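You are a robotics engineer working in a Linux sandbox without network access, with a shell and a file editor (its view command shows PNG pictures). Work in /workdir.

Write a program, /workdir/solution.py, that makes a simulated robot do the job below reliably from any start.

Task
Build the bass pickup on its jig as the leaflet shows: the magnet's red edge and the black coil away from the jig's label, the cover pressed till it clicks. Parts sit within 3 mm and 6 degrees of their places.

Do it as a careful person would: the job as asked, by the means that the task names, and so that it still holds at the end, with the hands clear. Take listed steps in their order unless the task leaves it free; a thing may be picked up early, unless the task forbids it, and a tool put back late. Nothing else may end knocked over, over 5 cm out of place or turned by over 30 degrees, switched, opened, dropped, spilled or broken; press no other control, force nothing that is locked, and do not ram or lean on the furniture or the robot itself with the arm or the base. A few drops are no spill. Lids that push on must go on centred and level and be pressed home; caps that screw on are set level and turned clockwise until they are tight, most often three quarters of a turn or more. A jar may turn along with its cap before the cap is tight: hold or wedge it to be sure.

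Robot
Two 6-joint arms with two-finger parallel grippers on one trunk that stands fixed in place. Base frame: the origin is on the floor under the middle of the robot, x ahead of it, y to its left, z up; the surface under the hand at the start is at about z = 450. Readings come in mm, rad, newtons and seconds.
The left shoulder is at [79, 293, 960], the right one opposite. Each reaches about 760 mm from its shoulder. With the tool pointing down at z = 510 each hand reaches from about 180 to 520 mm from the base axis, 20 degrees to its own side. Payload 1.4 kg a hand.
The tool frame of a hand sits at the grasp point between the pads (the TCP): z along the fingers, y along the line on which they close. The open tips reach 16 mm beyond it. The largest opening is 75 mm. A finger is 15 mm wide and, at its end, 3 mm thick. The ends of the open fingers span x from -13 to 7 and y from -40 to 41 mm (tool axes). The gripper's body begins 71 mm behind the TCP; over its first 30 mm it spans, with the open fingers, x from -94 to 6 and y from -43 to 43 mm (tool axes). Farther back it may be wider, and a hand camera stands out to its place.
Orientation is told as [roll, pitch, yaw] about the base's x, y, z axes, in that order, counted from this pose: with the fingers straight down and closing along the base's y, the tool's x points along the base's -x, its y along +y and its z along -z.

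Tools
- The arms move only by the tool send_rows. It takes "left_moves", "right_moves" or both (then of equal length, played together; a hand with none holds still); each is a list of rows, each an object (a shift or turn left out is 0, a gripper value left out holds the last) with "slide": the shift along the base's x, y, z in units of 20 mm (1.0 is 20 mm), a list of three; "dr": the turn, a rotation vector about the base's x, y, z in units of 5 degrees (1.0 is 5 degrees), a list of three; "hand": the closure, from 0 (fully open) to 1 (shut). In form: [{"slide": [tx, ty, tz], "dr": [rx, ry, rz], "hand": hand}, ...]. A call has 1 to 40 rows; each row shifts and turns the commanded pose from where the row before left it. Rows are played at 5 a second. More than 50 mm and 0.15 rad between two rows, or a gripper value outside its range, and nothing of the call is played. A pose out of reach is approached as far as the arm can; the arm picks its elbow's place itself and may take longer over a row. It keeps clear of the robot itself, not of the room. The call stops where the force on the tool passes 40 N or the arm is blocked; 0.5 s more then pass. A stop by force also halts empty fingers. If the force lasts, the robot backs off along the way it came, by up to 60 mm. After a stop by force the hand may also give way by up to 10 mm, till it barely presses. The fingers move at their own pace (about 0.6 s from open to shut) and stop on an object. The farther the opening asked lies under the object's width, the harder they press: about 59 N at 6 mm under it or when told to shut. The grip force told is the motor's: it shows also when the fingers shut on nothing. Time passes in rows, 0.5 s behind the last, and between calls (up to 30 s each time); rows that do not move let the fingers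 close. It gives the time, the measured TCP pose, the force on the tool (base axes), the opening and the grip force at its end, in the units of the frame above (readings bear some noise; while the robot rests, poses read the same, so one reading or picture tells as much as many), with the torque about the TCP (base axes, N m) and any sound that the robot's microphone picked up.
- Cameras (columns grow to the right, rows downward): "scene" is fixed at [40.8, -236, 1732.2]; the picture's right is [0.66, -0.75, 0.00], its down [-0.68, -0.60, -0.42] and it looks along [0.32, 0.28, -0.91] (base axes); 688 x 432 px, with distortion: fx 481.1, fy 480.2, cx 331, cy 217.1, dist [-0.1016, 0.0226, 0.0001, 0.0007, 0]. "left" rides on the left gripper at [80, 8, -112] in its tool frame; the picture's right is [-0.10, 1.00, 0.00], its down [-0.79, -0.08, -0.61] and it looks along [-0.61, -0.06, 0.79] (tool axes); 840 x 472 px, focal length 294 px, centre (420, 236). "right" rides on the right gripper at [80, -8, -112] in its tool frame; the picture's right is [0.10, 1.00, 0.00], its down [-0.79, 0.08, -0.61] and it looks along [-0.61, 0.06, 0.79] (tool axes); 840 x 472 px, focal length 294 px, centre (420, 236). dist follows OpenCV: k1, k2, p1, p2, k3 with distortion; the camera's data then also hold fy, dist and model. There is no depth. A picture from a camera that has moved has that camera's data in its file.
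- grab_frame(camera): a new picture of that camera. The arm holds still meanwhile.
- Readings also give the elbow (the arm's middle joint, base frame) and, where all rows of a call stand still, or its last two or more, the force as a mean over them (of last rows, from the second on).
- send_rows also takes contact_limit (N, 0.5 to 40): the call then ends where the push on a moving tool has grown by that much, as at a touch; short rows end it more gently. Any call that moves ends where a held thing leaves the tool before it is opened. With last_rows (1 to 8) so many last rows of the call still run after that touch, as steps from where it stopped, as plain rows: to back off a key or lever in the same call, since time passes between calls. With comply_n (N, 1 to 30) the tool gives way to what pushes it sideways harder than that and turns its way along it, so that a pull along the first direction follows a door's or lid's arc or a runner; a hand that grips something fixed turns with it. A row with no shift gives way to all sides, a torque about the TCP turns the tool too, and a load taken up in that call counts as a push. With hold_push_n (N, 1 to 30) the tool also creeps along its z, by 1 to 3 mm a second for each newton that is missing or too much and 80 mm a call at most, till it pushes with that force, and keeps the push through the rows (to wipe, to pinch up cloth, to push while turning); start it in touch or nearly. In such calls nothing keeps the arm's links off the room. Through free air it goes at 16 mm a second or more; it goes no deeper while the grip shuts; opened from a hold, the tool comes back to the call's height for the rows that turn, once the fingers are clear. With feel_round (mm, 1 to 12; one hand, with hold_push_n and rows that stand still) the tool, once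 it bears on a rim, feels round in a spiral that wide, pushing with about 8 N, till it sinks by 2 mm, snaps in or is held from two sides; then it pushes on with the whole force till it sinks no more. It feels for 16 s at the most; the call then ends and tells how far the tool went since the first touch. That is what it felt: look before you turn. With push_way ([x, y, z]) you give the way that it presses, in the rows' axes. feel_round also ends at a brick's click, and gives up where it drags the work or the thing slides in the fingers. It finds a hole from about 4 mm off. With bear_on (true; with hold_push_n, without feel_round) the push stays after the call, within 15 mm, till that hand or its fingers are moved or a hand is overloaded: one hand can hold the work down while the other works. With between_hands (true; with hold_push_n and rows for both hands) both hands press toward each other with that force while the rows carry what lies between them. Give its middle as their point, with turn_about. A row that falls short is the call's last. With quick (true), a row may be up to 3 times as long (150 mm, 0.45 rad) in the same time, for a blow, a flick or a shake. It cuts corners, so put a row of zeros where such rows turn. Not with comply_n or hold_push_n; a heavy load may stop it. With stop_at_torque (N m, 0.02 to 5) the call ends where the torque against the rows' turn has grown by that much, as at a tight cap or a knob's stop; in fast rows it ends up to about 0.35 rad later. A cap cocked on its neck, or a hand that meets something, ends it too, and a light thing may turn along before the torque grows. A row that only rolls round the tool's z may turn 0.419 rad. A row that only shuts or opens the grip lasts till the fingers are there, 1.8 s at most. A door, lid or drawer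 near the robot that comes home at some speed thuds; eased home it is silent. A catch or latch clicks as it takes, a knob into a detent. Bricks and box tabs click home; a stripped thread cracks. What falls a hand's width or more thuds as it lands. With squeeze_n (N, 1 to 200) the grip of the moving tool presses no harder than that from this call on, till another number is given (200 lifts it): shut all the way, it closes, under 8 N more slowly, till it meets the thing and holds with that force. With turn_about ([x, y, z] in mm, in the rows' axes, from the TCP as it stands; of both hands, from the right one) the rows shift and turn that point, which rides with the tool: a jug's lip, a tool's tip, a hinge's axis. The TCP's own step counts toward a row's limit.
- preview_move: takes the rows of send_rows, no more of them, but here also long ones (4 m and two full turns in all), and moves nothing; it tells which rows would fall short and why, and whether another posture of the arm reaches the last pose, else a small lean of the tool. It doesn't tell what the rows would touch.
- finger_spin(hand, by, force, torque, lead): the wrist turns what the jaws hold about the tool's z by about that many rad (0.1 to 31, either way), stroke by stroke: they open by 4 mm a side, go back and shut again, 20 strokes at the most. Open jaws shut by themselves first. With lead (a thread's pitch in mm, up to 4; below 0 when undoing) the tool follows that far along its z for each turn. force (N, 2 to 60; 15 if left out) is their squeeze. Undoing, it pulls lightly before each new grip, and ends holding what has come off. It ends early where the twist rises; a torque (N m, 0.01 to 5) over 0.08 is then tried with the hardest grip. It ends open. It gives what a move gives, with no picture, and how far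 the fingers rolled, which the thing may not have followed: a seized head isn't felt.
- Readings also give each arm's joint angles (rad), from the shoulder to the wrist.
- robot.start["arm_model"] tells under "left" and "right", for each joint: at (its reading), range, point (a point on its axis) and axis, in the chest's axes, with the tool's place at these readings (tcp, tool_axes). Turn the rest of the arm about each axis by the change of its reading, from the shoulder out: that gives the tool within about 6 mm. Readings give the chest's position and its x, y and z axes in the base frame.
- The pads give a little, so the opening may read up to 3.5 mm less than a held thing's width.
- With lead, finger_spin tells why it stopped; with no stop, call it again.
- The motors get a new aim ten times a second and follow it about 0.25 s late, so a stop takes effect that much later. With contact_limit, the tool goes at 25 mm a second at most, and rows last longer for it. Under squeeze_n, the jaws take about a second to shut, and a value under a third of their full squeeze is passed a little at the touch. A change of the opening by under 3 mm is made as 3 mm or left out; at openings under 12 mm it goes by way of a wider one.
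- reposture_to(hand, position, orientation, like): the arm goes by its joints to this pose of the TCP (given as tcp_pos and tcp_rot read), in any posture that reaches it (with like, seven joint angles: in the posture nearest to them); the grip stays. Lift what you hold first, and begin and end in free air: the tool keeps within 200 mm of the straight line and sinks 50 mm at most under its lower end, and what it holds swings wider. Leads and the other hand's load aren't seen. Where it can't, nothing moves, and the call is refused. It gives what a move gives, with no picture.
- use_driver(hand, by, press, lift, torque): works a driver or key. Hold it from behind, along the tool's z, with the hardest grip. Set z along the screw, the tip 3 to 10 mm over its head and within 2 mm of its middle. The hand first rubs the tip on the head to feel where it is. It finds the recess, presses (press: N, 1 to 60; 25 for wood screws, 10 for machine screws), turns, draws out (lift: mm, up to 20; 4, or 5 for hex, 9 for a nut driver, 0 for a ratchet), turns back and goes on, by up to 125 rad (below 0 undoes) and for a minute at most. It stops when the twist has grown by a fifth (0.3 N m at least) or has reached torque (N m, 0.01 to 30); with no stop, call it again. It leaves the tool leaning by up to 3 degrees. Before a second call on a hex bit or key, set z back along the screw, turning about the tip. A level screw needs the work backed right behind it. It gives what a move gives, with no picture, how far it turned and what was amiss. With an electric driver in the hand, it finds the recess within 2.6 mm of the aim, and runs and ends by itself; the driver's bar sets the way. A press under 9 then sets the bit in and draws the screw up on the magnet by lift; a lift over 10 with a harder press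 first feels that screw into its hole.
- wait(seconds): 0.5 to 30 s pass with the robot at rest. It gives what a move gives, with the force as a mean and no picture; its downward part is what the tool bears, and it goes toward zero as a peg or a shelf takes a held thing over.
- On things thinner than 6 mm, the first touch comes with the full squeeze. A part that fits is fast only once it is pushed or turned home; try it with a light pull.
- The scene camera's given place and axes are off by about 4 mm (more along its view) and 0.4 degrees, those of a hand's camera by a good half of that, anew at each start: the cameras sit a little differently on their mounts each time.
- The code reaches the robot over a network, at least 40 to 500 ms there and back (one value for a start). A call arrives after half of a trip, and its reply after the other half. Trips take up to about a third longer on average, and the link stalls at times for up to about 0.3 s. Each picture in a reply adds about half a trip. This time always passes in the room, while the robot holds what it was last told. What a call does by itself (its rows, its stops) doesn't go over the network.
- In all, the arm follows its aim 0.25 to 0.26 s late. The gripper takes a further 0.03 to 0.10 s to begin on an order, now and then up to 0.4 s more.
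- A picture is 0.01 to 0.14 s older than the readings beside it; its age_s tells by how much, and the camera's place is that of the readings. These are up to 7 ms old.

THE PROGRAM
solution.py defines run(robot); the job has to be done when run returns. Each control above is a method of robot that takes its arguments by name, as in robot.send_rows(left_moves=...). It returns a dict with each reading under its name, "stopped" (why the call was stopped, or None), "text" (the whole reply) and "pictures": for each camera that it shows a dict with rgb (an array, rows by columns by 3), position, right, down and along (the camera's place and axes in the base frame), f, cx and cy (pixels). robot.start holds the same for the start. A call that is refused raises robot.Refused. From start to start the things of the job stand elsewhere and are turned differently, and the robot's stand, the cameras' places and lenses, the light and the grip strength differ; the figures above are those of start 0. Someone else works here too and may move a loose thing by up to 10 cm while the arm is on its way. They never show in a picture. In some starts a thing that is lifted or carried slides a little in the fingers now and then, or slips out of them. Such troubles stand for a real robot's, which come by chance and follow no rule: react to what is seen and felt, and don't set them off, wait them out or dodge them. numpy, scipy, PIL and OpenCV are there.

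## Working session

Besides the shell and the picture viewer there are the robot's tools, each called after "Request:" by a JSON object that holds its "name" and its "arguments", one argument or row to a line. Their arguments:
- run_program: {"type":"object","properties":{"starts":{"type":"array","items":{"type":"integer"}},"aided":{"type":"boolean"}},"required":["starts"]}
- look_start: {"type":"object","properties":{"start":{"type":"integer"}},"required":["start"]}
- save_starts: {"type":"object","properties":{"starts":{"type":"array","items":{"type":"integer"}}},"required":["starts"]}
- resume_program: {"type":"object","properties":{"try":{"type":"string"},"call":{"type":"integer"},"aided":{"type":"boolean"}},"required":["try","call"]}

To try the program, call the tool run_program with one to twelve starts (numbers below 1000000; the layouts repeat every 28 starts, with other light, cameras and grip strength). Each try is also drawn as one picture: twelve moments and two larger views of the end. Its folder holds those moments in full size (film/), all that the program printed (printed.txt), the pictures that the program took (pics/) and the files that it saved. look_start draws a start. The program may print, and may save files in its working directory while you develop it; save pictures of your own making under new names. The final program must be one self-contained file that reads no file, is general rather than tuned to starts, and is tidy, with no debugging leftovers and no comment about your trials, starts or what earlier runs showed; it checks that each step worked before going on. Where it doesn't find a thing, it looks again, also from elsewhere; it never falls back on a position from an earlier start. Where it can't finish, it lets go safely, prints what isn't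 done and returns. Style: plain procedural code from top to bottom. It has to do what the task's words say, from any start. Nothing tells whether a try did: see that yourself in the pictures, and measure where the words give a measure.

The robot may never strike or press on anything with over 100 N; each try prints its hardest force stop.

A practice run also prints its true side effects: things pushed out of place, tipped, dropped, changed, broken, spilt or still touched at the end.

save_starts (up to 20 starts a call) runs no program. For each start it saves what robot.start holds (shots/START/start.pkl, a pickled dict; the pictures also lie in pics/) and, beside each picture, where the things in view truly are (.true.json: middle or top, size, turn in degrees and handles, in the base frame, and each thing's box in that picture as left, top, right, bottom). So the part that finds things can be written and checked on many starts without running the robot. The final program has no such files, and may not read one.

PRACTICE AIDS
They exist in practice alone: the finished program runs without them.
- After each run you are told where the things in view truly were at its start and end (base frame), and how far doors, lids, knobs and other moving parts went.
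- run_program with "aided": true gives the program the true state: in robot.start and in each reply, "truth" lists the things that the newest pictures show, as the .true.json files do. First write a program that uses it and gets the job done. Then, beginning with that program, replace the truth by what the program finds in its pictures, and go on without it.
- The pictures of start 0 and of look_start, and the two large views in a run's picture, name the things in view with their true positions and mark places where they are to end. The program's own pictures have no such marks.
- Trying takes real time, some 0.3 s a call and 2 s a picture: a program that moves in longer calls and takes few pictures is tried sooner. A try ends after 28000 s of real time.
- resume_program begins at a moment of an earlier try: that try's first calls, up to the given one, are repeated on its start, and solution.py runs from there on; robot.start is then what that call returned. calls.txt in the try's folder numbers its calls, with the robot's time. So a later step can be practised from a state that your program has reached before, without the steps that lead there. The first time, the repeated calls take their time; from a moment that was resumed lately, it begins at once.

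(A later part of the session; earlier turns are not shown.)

```bash
cd /workdir && cat src/c_shapes.py src/d_vision.py
```

```text
# ---------------------------------------------------------------- shapes
# Edges are rows of a point and a direction, boxes rows of two corners,
# posts rows of x, y, foot, top and radius.

def line(start, end, step=3.0):
    start, end = np.array(start, float), np.array(end, float)
    count = max(2, int(norm(end - start) / step))
    share = (np.arange(count)[:, None] + 1) / (count + 1)
    return np.hstack([start + share * (end - start), np.tile((end - start) / norm(end - start), (count, 1))])


def arc(x, y, z, radius, first=0.0, last=2 * np.pi, step=2.2):
    count = max(2, int(radius * (last - first) / step + 2.5))
    angle = first + (np.arange(count) + 0.5) / count * (last - first)
    c, s = np.cos(angle), np.sin(angle)
    return np.c_[x + radius * c, y + radius * s, np.full(count, z), -s, c, np.zeros(count)]


def outline(half_x, half_y, z, corner=0.0, x=0.0, y=0.0):
    a, b = half_x - corner, half_y - corner
    edges = [line((x - a, y + s * half_y, z), (x + a, y + s * half_y, z)) for s in (-1, 1)]
    edges += [line((x + s * half_x, y - b, z), (x + s * half_x, y + b, z), 2.0) for s in (-1, 1)]
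    if corner > 2:
        edges += [arc(x + i * a, y + j * b, z, corner, k * np.pi / 2, (k + 1) * np.pi / 2)
                  for k, (i, j) in enumerate(((1, 1), (-1, 1), (-1, -1), (1, -1)))]
    return np.vstack(edges)


def block_edges(half_x, half_y, foot, top, x=0.0, y=0.0):
    uprights = [line((x + i * half_x, y + j * half_y, foot), (x + i * half_x, y + j * half_y, top))
                for i in (-1, 1) for j in (-1, 1) if top - foot > 5]
    return np.vstack([outline(half_x, half_y, z, 0, x, y) for z in (foot, top)] + uprights)


def box(half_x, half_y, foot, top, x=0.0, y=0.0):
    return [x - half_x, y - half_y, foot, x + half_x, y + half_y, top]


def box_corners(boxes, margin=0.0):
    boxes = np.array(boxes, float) + np.repeat([-margin, margin], 3)
    return boxes[:, [[i, j, k] for i in (0, 3) for j in (1, 4) for k in (2, 5)]]


def shape_of(edges, boxes, posts=()):
    boxes = np.array(boxes, float)
    return {"edges": np.vstack(edges), "boxes": boxes, "posts": list(posts),
            "size": boxes[:, 3:].max(0)}


POLE_RADIUS, POLE_HEIGHT = 4.8, 25.0
POLE_HOLES = (-28.5, -9.5, 9.5, 28.5)
BOTH = (-1, 1)
NO_EDGES = np.zeros((0, 6))

SHAPES = {
    "jig": shape_of(
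        [block_edges(85, 45, 0, 15)] + [arc(i * 76.5, j * 36.5, 16, 3.4) for i in BOTH for j in BOTH],
        [box(85, 45, 0, 15)], [(i * 57, 0, 15, 23, 2) for i in BOTH]),
    "plate": shape_of(
        [block_edges(50, 28, 0, 2.5)] + [block_edges(7, 13, 0, 2.5, x=i * 57) for i in BOTH]
        + [arc(i * 57, 0, 2.5, 2.4) for i in BOTH] + [block_edges(44, 3, 2.5, 10.5, y=j * 21) for j in BOTH],
        [box(50.1, 28, 0, 2.6), box(64, 13, 0, 2.6)] + [box(44, 3, 2.5, 10.5, y=j * 21) for j in BOTH],
        [(i * 40, j * 12, 3.5, 16, 2) for i in BOTH for j in BOTH]),
    "magnet": shape_of([block_edges(36, 6.5, 0, 8), line((-36, 2, 8), (36, 2, 8))], [box(36, 6.5, 0, 8)]),
    "coil": shape_of(
        [outline(45, 11.5, z, 6.5) for z in (0, 12)] + [arc(x, 0, 12, 4.9) for x in POLE_HOLES]
        + [arc(i * 40, 0, 12, 2.2) for i in BOTH],
        [box(45, 5, 0, 12), box(38.5, 11.5, 0, 12), box(43, 9.5, 0, 12)]),
    "pole": shape_of([NO_EDGES], [box(POLE_RADIUS, POLE_RADIUS, 0, POLE_HEIGHT)],
                     [(0, 0, 0, POLE_HEIGHT, POLE_RADIUS)]),
    "cover": shape_of(
        [outline(50, 28, z, 2) for z in (0, 23)] + [arc(x, j * 12, 23, 5.5) for x in POLE_HOLES for j in BOTH],
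        [box(50, 28, 0, 23)]),
    "ring": shape_of(
        [outline(66, 37, z, 4) for z in (0, 11)] + [block_edges(50.5, 28.5, 0, 11)]
        + [arc(i * 57, 0, 11, 2.5) for i in BOTH],
        [box(7.75, 37, 0, 11, x=i * 58.25) for i in BOTH] + [box(66, 4.25, 0, 11, y=j * 32.75) for j in BOTH]),
    "rack": shape_of(
        [outline(68, 34, 12), outline(80, 34, 0)] + [outline(6, 34, 4, x=i * 74) for i in BOTH]
        + [arc(i * 74, 0, 5, 3.2) for i in BOTH] + [arc(x, j * 20, 12, 5.1) for x in (-54, -18, 18, 54) for j in BOTH],
        [box(68, 34, 0, 12), box(80, 34, 0, 4)]),
    "rest": shape_of(
        [block_edges(5, 30, 0, 8, x=i * 30) for i in BOTH] + [outline(25, 6, 4)],
        [box(5, 30, 0, 8, x=i * 30) for i in BOTH] + [box(26, 6, 0, 4)]),
    "leaflet": shape_of([NO_EDGES], [box(5, 400, 0, 330, x=5)]),
}

# How parts are gripped: points between the fingertips, the fingers' heading there, the width, a cost.
GRIPS = {
    "plate": [(x, 0, 4.5, 0, 48, (x / 22) ** 2) for x in (-32, -20, -10, 0, 10, 20, 32)],
    "magnet": [(x, 0, 2, 0, 13, (x / 14) ** 2) for x in (-28, -19, -10, -4, 0, 4, 10, 19, 28)],
    "coil": [(x, 0, z, 0, 23, (x / 22) ** 2 + z / 10) for x in (-32, -20, -10, 0, 10, 20, 32) for z in (2.5, 7)],
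    "pole": [(0, 0, 14.5, 0, 2 * POLE_RADIUS, 0)],
    "cover": [(x, 0, z, 0, 56, (x / 22) ** 2 + z / 10) for x in (-36, -22, -10, 0, 10, 22, 36) for z in (7, 15)],
    "ring": [(x, j * 32.75, z, 0, 8.5, (x / 22) ** 2 + z / 10)
             for x in (-36, -22, -10, 0, 10, 22, 36) for j in BOTH for z in (2, 6)]
    + [(i * 58.25, y, 2, np.pi / 2, 15.5, 1 + (y / 22) ** 2) for i in BOTH for y in (-14, 0, 14)],
}


# ---------------------------------------------------------------- pictures

FINGER_TIP = 16.0
FINGER_PROFILE = np.array([   # along the tool's z: front edge, back edge, thickness
    [15.9, 5.7, -4.5, 2.9], [0.0, 6.0, -18.6, 5.5], [-14.0, 6.0, -33.0, 8.3],
    [-30.0, 6.5, -50.0, 14.5], [-48.0, 6.5, -90.0, 22.0], [-66.0, 6.5, -94.0, 24.0]])
VIEW_SPREAD = rad([0.07, 0.08, 0.1, 0.12, 0.12, 0.12])


def camera_mount(hand):
    return ARMS[hand]["mount"] @ twist_pose(ARMS[hand]["errors"][12:18])


def place_view(view):
    hand = view["hand"]
    view["joints"] = view["q"] + joint_error(hand, view["q"]) + view["bias"]
    view["tool"] = tool_at(hand, view["joints"])
    view["pose"] = view["tool"] @ camera_mount(hand)


def make_view(hand, picture):
    """A picture with the camera's pose and a mask of the pixels that the gripper leaves free."""
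    arm = ARMS[hand]
    view = {"hand": hand, "q": arm["q"], "bias": arm["bias"], "opening": arm["opening"], "f": picture["f"],
            "centre": np.array([picture["cx"], picture["cy"]]) - 0.5, "rgb": picture["rgb"],
            "image": picture["rgb"].astype(np.float32), "maps": {}}
    place_view(view)
    z, front, back, thickness = FINGER_PROFILE.T
    hulls = [[(x, j * y, depth) for x, y, depth in ((8, 26, -66), (7, 43, -71), (-40, 45, -90), (30, 22, -110))
              for j in BOTH]]
    hulls += [[(x[k], j * (view["opening"] / 2 + out * thickness[k]), z[k])
               for k in (n, n + 1) for x in (front, back) for out in (0, 1)]
              for n in range(len(z) - 1) for j in BOTH]
    covered = np.zeros(view["rgb"].shape[:2], np.uint8)
    for hull in hulls:
        pixels = project(view, carry(view["tool"], hull))
        cv2.fillConvexPoly(covered, cv2.convexHull(np.round(pixels).astype(np.int32)), 1)
    view["free"] = cv2.dilate(covered, np.ones((9, 9))) == 0
    view["free"][[0, 1, -2, -1]] = view["free"][:, [0, 1, -2, -1]] = False
    return view


def project(view, points):
    local = (points - view["pose"][:3, 3]) @ view["pose"][:3, :3]
    return local[..., :2] / np.maximum(local[..., 2:], 1.0) * view["f"] + view["centre"]


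def sample(image, pixels, *more):
    """Nearest pixels of an image; those outside give its border."""
    columns = np.clip(pixels[..., 0] + 0.5, 0, image.shape[1] - 1).astype(int)
    rows = np.clip(pixels[..., 1] + 0.5, 0, image.shape[0] - 1).astype(int)
    return image[(rows, columns) + more]


def behind_boxes(points, eye, boxes, margin):
    """Which points are hidden from the eye by boxes that are grown by the margin."""
    way = 1 / (eye - points + 1e-9)[:, None]
    first = (boxes[:, :3] - margin - points[:, None]) * way
    second = (boxes[:, 3:] + margin - points[:, None]) * way
    enter, leave = np.minimum(first, second).max(2), np.maximum(first, second).min(2)
    return (leave > np.maximum(enter, 0)).any(1)


def facing_edges(shape, eye):
    """The shape's edges and the contours of its posts, as seen from a point of its frame."""
    edges = [shape["edges"]]
    for x, y, foot, top, radius in shape["posts"]:
        toward = np.arctan2(eye[1] - y, eye[0] - x)
        wide = np.arccos(min(radius / np.hypot(eye[0] - x, eye[1] - y), 1))
        for angle in (toward - wide, toward + wide):
            spot = x + radius * np.cos(angle), y + radius * np.sin(angle)
            edges.append(line(spot + (foot + 1,), spot + (top - 1,), 1.5))
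        if radius == POLE_RADIUS:
            for z, inward, open_end in ((foot, 1, eye[2] < foot), (top, -1, eye[2] > top)):
                edges.append(arc(x, y, z, radius - 0.9) if open_end else
                             arc(x, y, z + 0.6 * inward, radius - 0.2, toward - wide, toward + wide))
            return np.vstack(edges)
    edges = np.vstack(edges)
    return edges[~behind_boxes(edges[:, :3], eye, shape["boxes"], -0.03)]


def in_sight(view, points, but=None):
    """Which points are in the picture and hidden by nothing that is known."""
    clear = sample(view["free"], project(view, points))
    for thing in THINGS.values():
        if thing is not but and clear.any():
            inward = inv(thing["pose"])
            clear[clear] = ~behind_boxes(carry(inward, points[clear]), carry(inward, view["pose"][:3, 3]),
                                         thing["shape"]["boxes"], 0.3)
    return clear


def visible_edges(view, thing):
    edges = facing_edges(thing["shape"], carry(inv(thing["pose"]), view["pose"][:3, 3]))
    return edges[in_sight(view, carry(thing["pose"], edges[:, :3]), thing)]


def edge_geometry(view, pose, edges):
    """Pixels and normals of edge points, and how far they move across for a twist of the pose."""
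    relative = inv(view["pose"]) @ pose
    points, ways = carry(relative, edges[:, :3]), edges[:, 3:] @ relative[:3, :3].T
    rays = points[:, :2] / points[:, 2:]
    along = ways[:, :2] - rays * ways[:, 2:]
    normals = along[:, ::-1] * [-1, 1] / (norm(along, axis=1)[:, None] + 1e-9)
    slope = np.c_[normals, -(normals * rays).sum(1)] * view["f"] / points[:, 2:] @ relative[:3, :3]
    return rays * view["f"] + view["centre"], normals, np.c_[slope, np.cross(edges[:, :3], slope)]


def nearest_edges(image, pixels, normals, reach):
    """Distance along each normal to the picture's edge, and the edge's contrast."""
    steps = np.arange(-reach - 1.5, reach + 1.6, 0.5)
    spots = pixels[:, None] + steps[:, None] * normals[:, None]
    profile = 0
    for aside in (-1, 0, 1):
        at = (spots + aside * normals[:, None, ::-1] * [1, -1]).astype(np.float32)
        profile = profile + cv2.remap(image, at[..., 0], at[..., 1], cv2.INTER_CUBIC) / 3
    change = norm((profile[:, 4:] - profile[:, :-4]).reshape(len(pixels), len(steps) - 4, -1), axis=2)
    before, middle, after = change[:, :-2], change[:, 1:-1], change[:, 2:]
    peaks = np.where((middle >= after) & (middle > before), middle, 0)
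    best = (np.sqrt(peaks) * np.exp(-(steps[3:-3] / reach) ** 2)).argmax(1)
    a, b, c = (part[np.arange(len(pixels)), best] for part in (before, middle, after))
    fine = 0.25 * np.clip((a - c) / (a - 2 * b + c - 1e-9), -1, 1)
    return steps[3:-3][best] + fine, peaks[np.arange(len(pixels)), best]


def edge_equations(view, pose, edges, reach):
    """Linear equations that would bring the edges onto those of the picture."""
    pixels, normals, slopes = edge_geometry(view, pose, edges)
    offsets, contrast = nearest_edges(view["image"], pixels, normals, reach)
    return slopes, offsets, contrast ** 2 / (contrast ** 2 + 20 ** 2)


def normal_equations(equations, twist, reach):
    slopes, offsets, weights = equations
    scale = max(0.45, reach / 3.5)
    weights = weights / (1 + ((offsets - slopes @ twist) / scale) ** 2) ** 2 / (3 * scale) ** 2
    return (slopes.T * weights) @ slopes, slopes.T @ (weights * offsets)


def camera_twists(view, pose):
    """How a thing at this pose seems to move with each joint, the camera's mount and the arm's root."""
    inward = inv(pose)
    _, points, axes = arm_chain(view["hand"], view["joints"])
    points, axes = carry(inward, points), axes @ inward[:3, :3].T
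    return (-np.c_[np.cross(points, axes), axes].T, -twist_map(inward @ view["pose"]),
            -twist_map(inward @ arm_root(view["hand"])))


def finger_edges(opening):
    """The contours of the open fingers' ends that the camera sees, in the tool frame."""
    z, front, back, thickness = FINGER_PROFILE[:3].T
    edges = []
    for j in BOTH:
        inner, outer = j * opening / 2, j * (opening / 2 + thickness)
        edges += [line((front[k], outer[k], z[k]), (front[k + 1], outer[k + 1], z[k + 1]), 1.5) for k in (0, 1)]
        edges.append(line((front[0], inner, z[0]), (front[0], outer[0], z[0]), 0.3))
        edges.append(line((back[0], inner, z[0]), (back[1], inner, z[1]), 1.5))
    return np.vstack(edges)


def adjust(views, things, reaches, calibrate=False, looseness=1.0):
    """Fits the poses of things and views, and if asked both arms' errors, to the pictures' edges."""
    for reach in reaches:
        arms = list(ARMS.values())
        known = [np.diag((ERROR_SPREAD * (1 if calibrate else 1e-4)) ** -2.0) for _ in arms]
        known += [np.diag((VIEW_SPREAD * looseness) ** -2.0) for _ in views]
        known += [inv(thing["spread"]) for thing in things]
        away = np.concatenate([(arm["errors"] - USUAL_ERRORS) * calibrate for arm in arms]
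                              + [view["bias"] for view in views]
                              + [pose_twist(inv(thing["prior"]) @ thing["pose"]) for thing in things])
        pairs = []
        for v, view in enumerate(views):
            errors = 24 * list(ARMS).index(view["hand"]) + np.arange(24)
            load = gravity_load(view["hand"], view["q"])
            if calibrate and view["opening"] > 60:
                pairs.append((edge_equations(view, view["tool"], finger_edges(view["opening"]), reach + 2),
                              errors[12:18], camera_twists(view, view["tool"])[1]))
            for t, thing in enumerate(things):
                edges = visible_edges(view, thing)
                if len(edges) > 12:
                    joints, mount, root = camera_twists(view, thing["pose"])
                    columns = np.r_[errors, 48 + 6 * v + np.arange(6), 48 + 6 * (len(views) + t) + np.arange(6)]
                    pairs.append((edge_equations(view, thing["pose"], edges, reach), columns,
                                  np.hstack([joints, joints * load, mount, root, joints, np.eye(6)])))
        prior, step = block_diag(*known), 0 * away
        for _ in range(4):
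            matrix, vector = prior.copy(), -prior @ away
            for equations, columns, chain in pairs:
                part, pull = normal_equations(equations, chain @ step[columns], reach)
                matrix[np.ix_(columns, columns)] += chain.T @ part @ chain
                vector[columns] += chain.T @ pull
            step = np.linalg.solve(matrix, vector)
        for arm, change in zip(arms, step[:48].reshape(2, 24)):
            arm["errors"] = arm["errors"] + change * calibrate
        changes = step[48:].reshape(-1, 6)
        for view, change in zip(views, changes):
            view["bias"] = view["bias"] + change
            place_view(view)
        for thing, change in zip(things, changes[len(views):]):
            thing["pose"] = thing["pose"] @ twist_pose(change)


def edge_map(view, blur):
    """How near each pixel lies to an edge of each of eight directions, from 0 to 255."""
    maps = view["maps"]
    if 0 not in maps:
        logs = cv2.GaussianBlur(np.log(view["image"] + 25), (0, 0), 0.8)
        across, down = cv2.Sobel(logs, -1, 1, 0, scale=0.125), cv2.Sobel(logs, -1, 0, 1, scale=0.125)
        a, b = (across ** 2 - down ** 2).sum(2), 2 * (across * down).sum(2)
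        slope, angle = np.sqrt(np.hypot(a, b)), np.arctan2(b, a) / 2
        rows, columns = np.indices(slope.shape, np.float32)
        beside = [cv2.remap(slope, columns + s * np.cos(angle), rows + s * np.sin(angle), cv2.INTER_LINEAR)
                  for s in (-1, 1, -3, 3)]
        ridge = view["free"] & (slope >= np.maximum(*beside[:2]))
        power = np.maximum(slope - np.minimum(*beside[2:]), 0)[ridge] ** 2
        strength = power / (power + 0.02 ** 2)
        apart = abs((angle[ridge, None] / np.pi * 8 - np.arange(8) + 4) % 8 - 4)
        maps[0] = np.zeros(slope.shape + (8,), np.uint8)
        maps[0][ridge] = 255 * strength[:, None] * np.clip(1.6 - 1.25 * apart, 0, 1)
    if blur not in maps:
        smooth = cv2.GaussianBlur(maps[0].astype(np.float32), (0, 0), blur) * (2.5 * blur)
        maps[blur] = np.minimum(smooth, 255).astype(np.uint8)
    return maps[blur]


def edge_support(view, poses, edges, blur):
    """For each of many poses, the picture's support for each edge point, from 0 to 1."""
    relative = inv(view["pose"]) @ poses
    turns = relative[:, :3, :3].transpose(0, 2, 1)
    points, ways = edges[:, :3] @ turns + relative[:, None, :3, 3], edges[:, 3:] @ turns
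    rays = points[..., :2] / points[..., 2:]
    along = ways[..., :2] - rays * ways[..., 2:]
    bins = np.round(np.arctan2(along[..., 0], -along[..., 1]) / np.pi * 8).astype(int) % 8
    return sample(edge_map(view, blur), rays * view["f"] + view["centre"], bins) / 255


def search(views, thing, covariance, blurs=(5, 2.5, 1.2), count=2500, keep=40):
    """Random search for the thing's pose. Gives the best twist and the share of edges it explains."""
    seen = [(view, visible_edges(view, thing)) for view in views]
    seen = [(view, edges[::1 + len(edges) * len(seen) // 300]) for view, edges in seen if len(edges) > 12]
    if not seen:
        return np.zeros(6), 0.0
    slopes = np.vstack([edge_geometry(view, thing["pose"], edges)[2] for view, edges in seen])
    stiffness = inv(covariance)
    twists = RNG.normal(size=(count, 6)) @ np.linalg.cholesky(covariance).T
    twists[0] = 0
    for blur in np.repeat(blurs, 3):
        poses = thing["pose"] @ twist_pose(twists)
        scores = np.hstack([edge_support(view, poses, edges, blur) for view, edges in seen]).mean(1)
        order = np.argsort(0.003 * (twists @ stiffness * twists).sum(1) - scores)[:keep]
        best = twists[order]
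        scatter = np.linalg.cholesky(inv(slopes.T @ slopes / len(slopes) * 4 / blur ** 2 + 6 * stiffness))
        twists = np.vstack([best, np.repeat(best, 15, 0) + RNG.normal(size=(15 * len(best), 6)) @ scatter.T])
    return best[0], scores[order[0]]


def align_view(view, thing, looseness):
    """Corrects the view's pose by a search for a thing whose place is known."""
    joints = camera_twists(view, thing["pose"])[0]
    twist, score = search([view], thing, (joints * (VIEW_SPREAD * looseness) ** 2) @ joints.T)
    if score > 0.35:
        view["bias"] = view["bias"] + np.linalg.solve(joints, twist)
        place_view(view)
```

```bash
cd /workdir && cat src/e_find.py
```

```text
# ---------------------------------------------------------------- finding things

CELL = 2.0
GRID = np.stack(np.meshgrid(np.arange(150, 790, CELL), np.arange(-340, 428, CELL), [BENCH_Z],
                            indexing="ij"), -1)[:, :, 0]
ON_BENCH = spread([10, 10, 0.2], [0.1, 0.1, 10])
PROPPED = spread(10, 10)
STANDING = spread([5, 5, 0.3], [0.2, 0.2, 0.01])
FALLEN = spread(4, [10, 10, 0.01])
KNOWN = spread(0.25, 0.15)

CREAM, BLACK, WOOD, RED = (0.55, 0.5, 0.3), (-0.9, -0.9, -0.85), (0.4, 0.15, -0.25), (0.3, -1.0, -1.0)
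COIL_HOLES = [(4, 4, x, 0, BLACK) for x in POLE_HOLES]
LOOKS = {   # kind of shape, heights of the face that is looked for, its patches (half sizes, middle, tone)
    "rack": ("rack", (12,), [(76, 34, 0, 0, WOOD)]
             + [(4, 4, x, j * 20, BLACK) for x in (-54, -18, 18, 54) for j in BOTH]),
    "cover": ("cover", (23,), [(50, 28, 0, 0, BLACK)]),
    "ring": ("ring", (11,), [(66, 37, 0, 0, CREAM), (50, 28, 0, 0, (0, 0, 0))]),
    "cream coil": ("coil", (12,), [(44, 11, 0, 0, CREAM)] + COIL_HOLES),
    "black coil": ("coil", (12,), [(44, 11, 0, 0, BLACK)]),
    "magnet": ("magnet", (8,), [(36, 6.5, 0, 0, BLACK), (36, 2.5, 0, 4.5, RED)]),
    "plate": ("plate", (11, 15, 19), [(44, 3, 0, j * 21, WOOD) for j in BOTH]),
    "rest": ("rest", (7,), [(5, 30, i * 30, 0, WOOD) for i in BOTH] + [(25, 6, 0, 0, WOOD)]),
}


def add_thing(name, kind, pose, freedom=ON_BENCH):
    """Notes a thing; its freedom is the covariance of the ways in which it can lie otherwise."""
    THINGS[name] = {"name": name, "kind": kind, "shape": SHAPES[kind], "pose": pose, "prior": pose,
                    "spread": freedom, "freedom": freedom, "loose": kind in GRIPS}
    return THINGS[name]


def settle(thing):
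    thing.update(prior=thing["pose"], spread=KNOWN)


def tones(view):
    """The picture's colours as logarithms, counted from the colour of the bench."""
    if "tones" not in view:
        pixels = project(view, GRID[40:220:4, 60:320:4].reshape(-1, 3))
        logs = np.log(cv2.GaussianBlur(view["image"], (0, 0), 0.7) + 10)
        seen = sample(logs, pixels)[sample(view["free"], pixels)]
        view["tones"] = logs - np.median(seen if len(seen) else logs.reshape(-1, 3), axis=0)
    return view["tones"]


def blueness(view):
    return np.clip((tones(view)[..., 2] - tones(view)[..., 0] - 0.3) / 0.25, 0, 1)


def label_in_front(views, jig):
    """Whether the jig's face at -y is paler in its middle than toward its ends."""
    along = np.arange(-78, 79, 3.0)
    points = carry(jig["pose"], np.c_[along, np.full(len(along), -45), np.full(len(along), 7)])
    paler = []
    for view in views:
        eye = carry(inv(jig["pose"]), view["pose"][:3, 3])
        if eye[1] + 45 < -0.4 * norm(eye) and in_sight(view, points, jig).mean() > 0.7:
            red = sample(tones(view), project(view, points))[:, 0]
            paler.append(np.percentile(red[abs(along) < 33], 70) - np.median(red[abs(along) > 42]))
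    return not paler or np.median(paler) > 0.1


def find_jig(views):
    """Finds the blue jig and calibrates both arms on its outline. The label ends up at the jig's -y."""
    votes, looks = 0, 1
    for view in views:
        pixels = project(view, GRID + 15 * UP)
        votes = votes + sample(blueness(view) * view["free"], pixels)
        looks = looks + sample(view["free"], pixels)
    count, labels, stats, _ = cv2.connectedComponentsWithStats((votes / looks > 0.4).astype(np.uint8))
    if count < 2 or stats[1:, 4].max() * CELL ** 2 < 7000:
        return False
    spots = GRID[labels == 1 + stats[1:, 4].argmax()][:, :2]
    long_way = np.linalg.eigh(np.cov(spots.T))[1][:, 1]
    pose = on_bench(*spots.mean(0), np.arctan2(long_way[1], long_way[0]) % np.pi - np.pi)
    jig = add_thing("jig", "jig", pose, spread([30, 30, 0.1], [0.05, 0.05, 10]))
    jig["shape"] = shape_of([outline(85, 45, 13)], [box(1, 1, 0, 1)])
    images = [view["image"] for view in views]
    for view in views:
        view["image"] = 100 * cv2.GaussianBlur(blueness(view), (0, 0), 1.5)
    adjust(views, [jig], (50, 50, 35, 25, 15, 10), calibrate=True)
    for view, image in zip(views, images):
        view["image"] = image
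    jig["shape"] = SHAPES["jig"]
    for looseness in (8, 3):
        for view in views:
            align_view(view, jig, looseness)
        adjust(views, [jig], (3, 2.5, 2), calibrate=True, looseness=looseness / 2)
    if not label_in_front(views, jig):
        jig["pose"] = jig["prior"] = jig["pose"] @ spin(2, np.pi)
    return True


def cell_of(points):
    """The column and row in the grid of cells."""
    return (points - GRID[0, 0])[..., 1::-1] / CELL


def footprint(thing, margin):
    """Which cells lie under the thing."""
    covered = np.zeros(GRID.shape[:2], np.uint8)
    for corners in box_corners(thing["shape"]["boxes"], margin):
        hull = cv2.convexHull(np.round(16 * cell_of(carry(thing["pose"], corners))).astype(np.int32))
        cv2.fillConvexPoly(covered, hull, 1, shift=4)
    return covered > 0


def from_above(view, image, height):
    """An image of the view, laid onto the cells at this height over the bench."""
    lens = np.array([[view["f"], 0, view["centre"][0]], [0, view["f"], view["centre"][1]], [0, 0, 1]])
    cells = np.c_[[0, CELL, 0, 0], [CELL, 0, 0, 0], np.r_[GRID[0, 0] + height * UP, 1]]
    return cv2.warpPerspective(image, lens @ inv(view["pose"])[:3] @ cells, GRID.shape[1::-1],
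                               flags=cv2.INTER_LINEAR | cv2.WARP_INVERSE_MAP)


def view_weights(view, height):
    """How much the view tells about each cell: the nearer the more, and nothing where it is hidden."""
    x, y, z = view["pose"][:3, 3]
    away = (GRID[:, :1, 0] - x) ** 2 + (GRID[:1, :, 1] - y) ** 2 + (z - BENCH_Z) ** 2
    ahead = (GRID - view["pose"][:3, 3]) @ view["pose"][:3, 2] > 0
    return (from_above(view, view["free"].astype(np.uint8), height) * ahead * (200 ** 2 / away) ** 2).astype(np.float32)


def bench_mosaic(views, height):
    """The tones at this height over the bench, counted from those of the surroundings."""
    total, weights = 0, 1e-6
    for view in views:
        weight = view_weights(view, height)[..., None]
        total, weights = total + weight * from_above(view, tones(view), height), weights + weight
    mosaic = total / weights
    bench = cv2.medianBlur(np.clip(mosaic * 200 + 128, 0, 255).astype(np.uint8), 101)
    return ((mosaic - (bench - 128.0) / 200) * (weights > 0.005)).astype(np.float32)


def likely_places(mosaic, patches):
    """The places and turns at which the patches match the mosaic best, with their scores."""
    half = np.abs(np.array([patch[:4] for patch in patches])).reshape(-1, 2, 2).sum(1).max(0) + 7
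    cells = int(norm(half) / CELL) + 1
    offsets = CELL * np.stack(np.mgrid[-cells:cells + 1, -cells:cells + 1], -1)
    colour_only = 0.75 * (patches[0][4] == WOOD)
    mosaic = mosaic - colour_only * mosaic.mean(2, keepdims=True)
    size = mosaic.shape[:2]
    spectrum = fft.rfft2(np.roll(np.dstack([mosaic, (mosaic ** 2).sum(2)]), (cells, cells), (0, 1)).transpose(2, 0, 1))
    best, turns = np.zeros(size), np.zeros(size)
    for turn in rad(np.arange(0, 360 if patches[-1][4] == RED else 180, 5)):
        local = offsets @ spin(2, turn)[:2, :2]
        template = np.zeros((4,) + local.shape[:2], np.float32)
        for half_x, half_y, x, y, tone in patches:
            share = np.clip(([half_x, half_y] - abs(local - [x, y])) / CELL + 0.5, 0, 1).prod(2)
            template[:3] += share * (np.reshape(tone, (3, 1, 1)) - template[:3])
        template -= colour_only * template[:3].mean(0)
        template[3] = (abs(local) < half).all(2)
        product = spectrum * fft.rfft2(template, size).conj()
        match, energy, own = fft.irfft2(product[:3].sum(0)), fft.irfft2(product[3]), (template[:3] ** 2).sum()
        score = match / np.sqrt(own * (np.maximum(energy, 0) + 0.15 * own))
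        turns[score > best] = turn
        best = np.maximum(best, score)
    peaks = np.argwhere((best == cv2.dilate(best, np.ones((11, 11)))) & (best > 0.35))
    return [(best[i, j], *GRID[i, j, :2], turns[i, j]) for i, j in peaks]


def best_views(views, thing, count):
    """The views that show most of the thing, and from nearest."""
    worth = [len(visible_edges(view, thing)) / norm(view["pose"][:3, 3] - thing["pose"][:3, 3]) ** 2
             for view in views]
    return [views[k] for k in np.argsort(worth)[::-1][:count] if worth[k] > 0]


def find_part(name, views):
    """Looks for a large thing by its colours, then checks and refines it by its edges."""
    kind, heights, patches = LOOKS[name]
    taken = np.any([footprint(thing, 3) for thing in THINGS.values() if thing["kind"] != "pole"], axis=0)
    places = [place + (height - heights[0],) for height in heights
              for place in likely_places(bench_mosaic(views, height) * ~taken[..., None], patches)]
    results = []
    for match, x, y, turn, lift in sorted(places, reverse=True)[:4]:
        for uncertainty, range_, cost in ((ON_BENCH, spread([3, 3, 0.2], [0.1, 0.1, 3]), 0.0),
                                          (PROPPED, spread([3, 3, 4], [4, 4, 3]), 0.06)):
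            if match > max(places)[0] - 0.15:
                thing = add_thing(name, kind, on_bench(x, y, turn, lift * (cost > 0)), uncertainty)
                twist, score = search(best_views(views, thing, 5), thing, range_, (3, 1.5), 1200)
                results.append((score + 0.5 * match - cost, score, thing["pose"] @ twist_pose(twist), uncertainty))
                del THINGS[name]
    if not results or max(result[1] for result in results) < 0.48:
        return False
    _, score, pose, uncertainty = max(results, key=lambda result: result[0])
    add_thing(name, kind, pose, uncertainty)["score"] = score
    return True


def find_leaflet(mosaic):
    """The foot of the leaflet is the long straight edge behind the jig where the bench turns white."""
    rise = cv2.Sobel(mosaic.mean(2), -1, 0, 1, ksize=5)
    x, y = THINGS["jig"]["pose"][:2, 3]
    along = np.arange(-150, 150, 4.0)
    feet = []
    for turn in rad(np.arange(-15, 15.1, 0.5)):
        for foot in np.arange(x + 130, GRID[-1, 0, 0], CELL):
            cells = cell_of(np.c_[foot - along * np.tan(turn), y + along, along])
            feet.append((np.percentile(sample(rise, cells), 30), foot, turn))
    strength, foot, turn = max(feet)
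    if strength > 1.5:
        settle(add_thing("leaflet", "leaflet", on_bench(foot - 8, y, turn) @ spin(1, rad(22))))


def stray_edges(view):
    """How dense the edges lie that no known thing accounts for."""
    edges = edge_map(view, 0).max(2) / np.float32(255)
    known = np.zeros(edges.shape, np.uint8)
    for thing in THINGS.values():
        points = visible_edges(view, thing)
        for start, end in zip(*(project(view, carry(thing["pose"], points[:, :3] + s * 2 * points[:, 3:])) for s in BOTH)):
            cv2.line(known, start.round().astype(int).tolist(), end.round().astype(int).tolist(), 1, 4)
    return cv2.GaussianBlur(edges * (edges > 0.4) * (known == 0), (0, 0), 3)


def support_height(spots):
    """The top of the fixtures at these spots of the bench, counted from the bench."""
    heights = np.zeros(len(spots))
    for thing in [THINGS[name] for name in ("jig", "rack", "rest") if name in THINGS]:
        local = carry(inv(thing["pose"]), spots)[:, None, :2]
        boxes = thing["shape"]["boxes"]
        over = ((local > boxes[:, :2]) & (local < boxes[:, 3:5])).all(2)
        heights = np.maximum(heights, (over * boxes[:, 5]).max(1))
    return heights


def fit_pole(views, spot, fallen):
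    """The best standing or fallen pole near a spot: its score, pose and freedom."""
    x, y, floor = spot[0], spot[1], support_height(spot[None])[0]
    poses = [on_bench(x, y, 0, floor)]
    if fallen:
        poses = [on_bench(x, y, turn, floor + POLE_RADIUS + 12.5 * np.sin(slope)) @ spin(1, np.pi / 2 - slope)
                 @ shift(z=-12.5) for turn in rad(np.arange(0, 360, 20)) for slope in rad([0, 22]) if slope or turn < 3]
    pole = {"shape": SHAPES["pole"], "pose": poses[0]}
    views = best_views(views, pole, 7)
    if fallen:
        rough = [search(views, dict(pole, pose=pose), spread([3, 3, 3], 1), (2.5,), 40, 4)[1] for pose in poses]
        pole["pose"] = poses[int(np.argmax(rough))]
    for share in (0.6, 0.25):
        twist, score = search(views, pole, (FALLEN if fallen else STANDING) * share ** 2, (2.5, 1.2), 200, 12)
        pole["pose"] = pole["pose"] @ twist_pose(twist)
    middle = carry(pole["pose"], [0, 0, 12.5])
    colours = np.reshape([sample(tones(view), project(view, middle)) for view in views], (-1, 3))
    if len(views) < 2 or np.median(colours) < -0.7 or np.median(np.ptp(colours, axis=1)) > 0.3:
        score = 0.0
    score -= 0.08 * fallen + 0.12 * sum(norm(middle - miss) < 8 for miss in JOB["misses"])
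    return score, pole["pose"], FALLEN if fallen else STANDING


def stray_votes(views, height):
    """How well the views agree, for each cell at this height, on edges that belong to nothing known."""
    weights = [np.sqrt(view_weights(view, height)) for view in views]
    votes = sum(weight * from_above(view, np.minimum(stray_edges(view), 0.15), height)
                for view, weight in zip(views, weights)) / (sum(weights) + 0.3)
    votes = cv2.GaussianBlur(votes, (0, 0), 1)
    votes -= cv2.morphologyEx(votes, cv2.MORPH_OPEN, np.ones((15, 15)))
    for thing in THINGS.values():
        if thing["kind"] not in ("rack", "rest", "jig"):
            votes[footprint(thing, 2)] = 0
    return votes


def standing_votes(views, cells):
    """How well the views show a standing pole on each of the cells."""
    edges = facing_edges(SHAPES["pole"], np.array([150, 0, 200]))[::2]
    spots = GRID[cells] + support_height(GRID[cells])[:, None] * UP
    total, weights = np.zeros(len(spots)), np.full(len(spots), 0.3)
    for view in views:
        weight = np.sqrt(view_weights(view, 15))[cells]
        seen = weight > 0.15
        toward = view["pose"][:3, 3] - spots[seen]
        poses = spin(2, np.arctan2(toward[:, 1], toward[:, 0]))
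        poses[:, :3, 3] = spots[seen]
        total[seen] += weight[seen] * edge_support(view, poses, edges, 1.5).mean(1)
        weights[seen] += weight[seen]
    votes = np.zeros(GRID.shape[:2])
    votes[cells] = total / weights
    return votes


def best_cells(votes, least, count):
    peaks = np.argwhere((votes == cv2.dilate(votes, np.ones((9, 9)))) & (votes > least))
    return [GRID[i, j] for i, j in sorted(peaks, key=lambda peak: -votes[tuple(peak)])[:count]]


def loose_poles():
    return [thing for thing in THINGS.values() if thing["kind"] == "pole" and thing["loose"]]


def note_poles(fits, least, wanted):
    """Adds the best of the fitted poles until as many as wanted are known."""
    for score, pose, freedom in sorted(fits, key=lambda fit: -fit[0]):
        middle = carry(pose, [0, 0, 12.5])
        apart = [norm(carry(pole["pose"], [0, 0, 12.5]) - middle) for pole in loose_poles()]
        if score > least and len(apart) < wanted and min(apart, default=99) > 9:
            name = next(f"pole {k}" for k in range(1, 99) if f"pole {k}" not in THINGS)
            add_thing(name, "pole", pose, freedom)["score"] = score


def find_poles(views, wanted):
    """Looks for standing poles first, and for fallen ones if some are missing."""
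    cells = stray_votes(views, 23) > 0.012
    fits = [fit_pole(views, spot, False) for spot in best_cells(standing_votes(views, cells), 0.1, wanted + 6)]
    note_poles(fits, 0.38, wanted)
    if len(loose_poles()) < wanted:
        spots = best_cells(stray_votes(views, 7), 0.025, 24)
        note_poles(fits + [fit_pole(views, spot, True) for spot in spots], 0.2, wanted)


def map_bench(views):
    """Notes the leaflet and the cells that show bare bench."""
    mosaic = bench_mosaic(views, 0)
    find_leaflet(mosaic)
    bare = (abs(mosaic).max(2) < 0.16) & (mosaic != 0).any(2)
    JOB["bare"] = cv2.morphologyEx(bare.astype(np.uint8), cv2.MORPH_OPEN, np.ones((5, 5))) > 0


def find_everything(views):
    """Finds the jig, the fixtures and all parts that are not built in yet. Tells whether there is a jig."""
    for thing in [thing for thing in THINGS.values() if thing["loose"]]:
        del THINGS[thing["name"]]
    if "jig" in THINGS:
        for view in views:
            align_view(view, THINGS["jig"], 3)
    elif not find_jig(views):
        return False
    for name in LOOKS:
        if name not in THINGS:
            find_part(name, views)
    adjust(views, list(THINGS.values()), (3, 2, 1.5), calibrate=True)
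    map_bench(views)
    find_poles(views, 8 - sum(thing["kind"] == "pole" for thing in THINGS.values()))
    for thing in THINGS.values():
        settle(thing)
    return True
```

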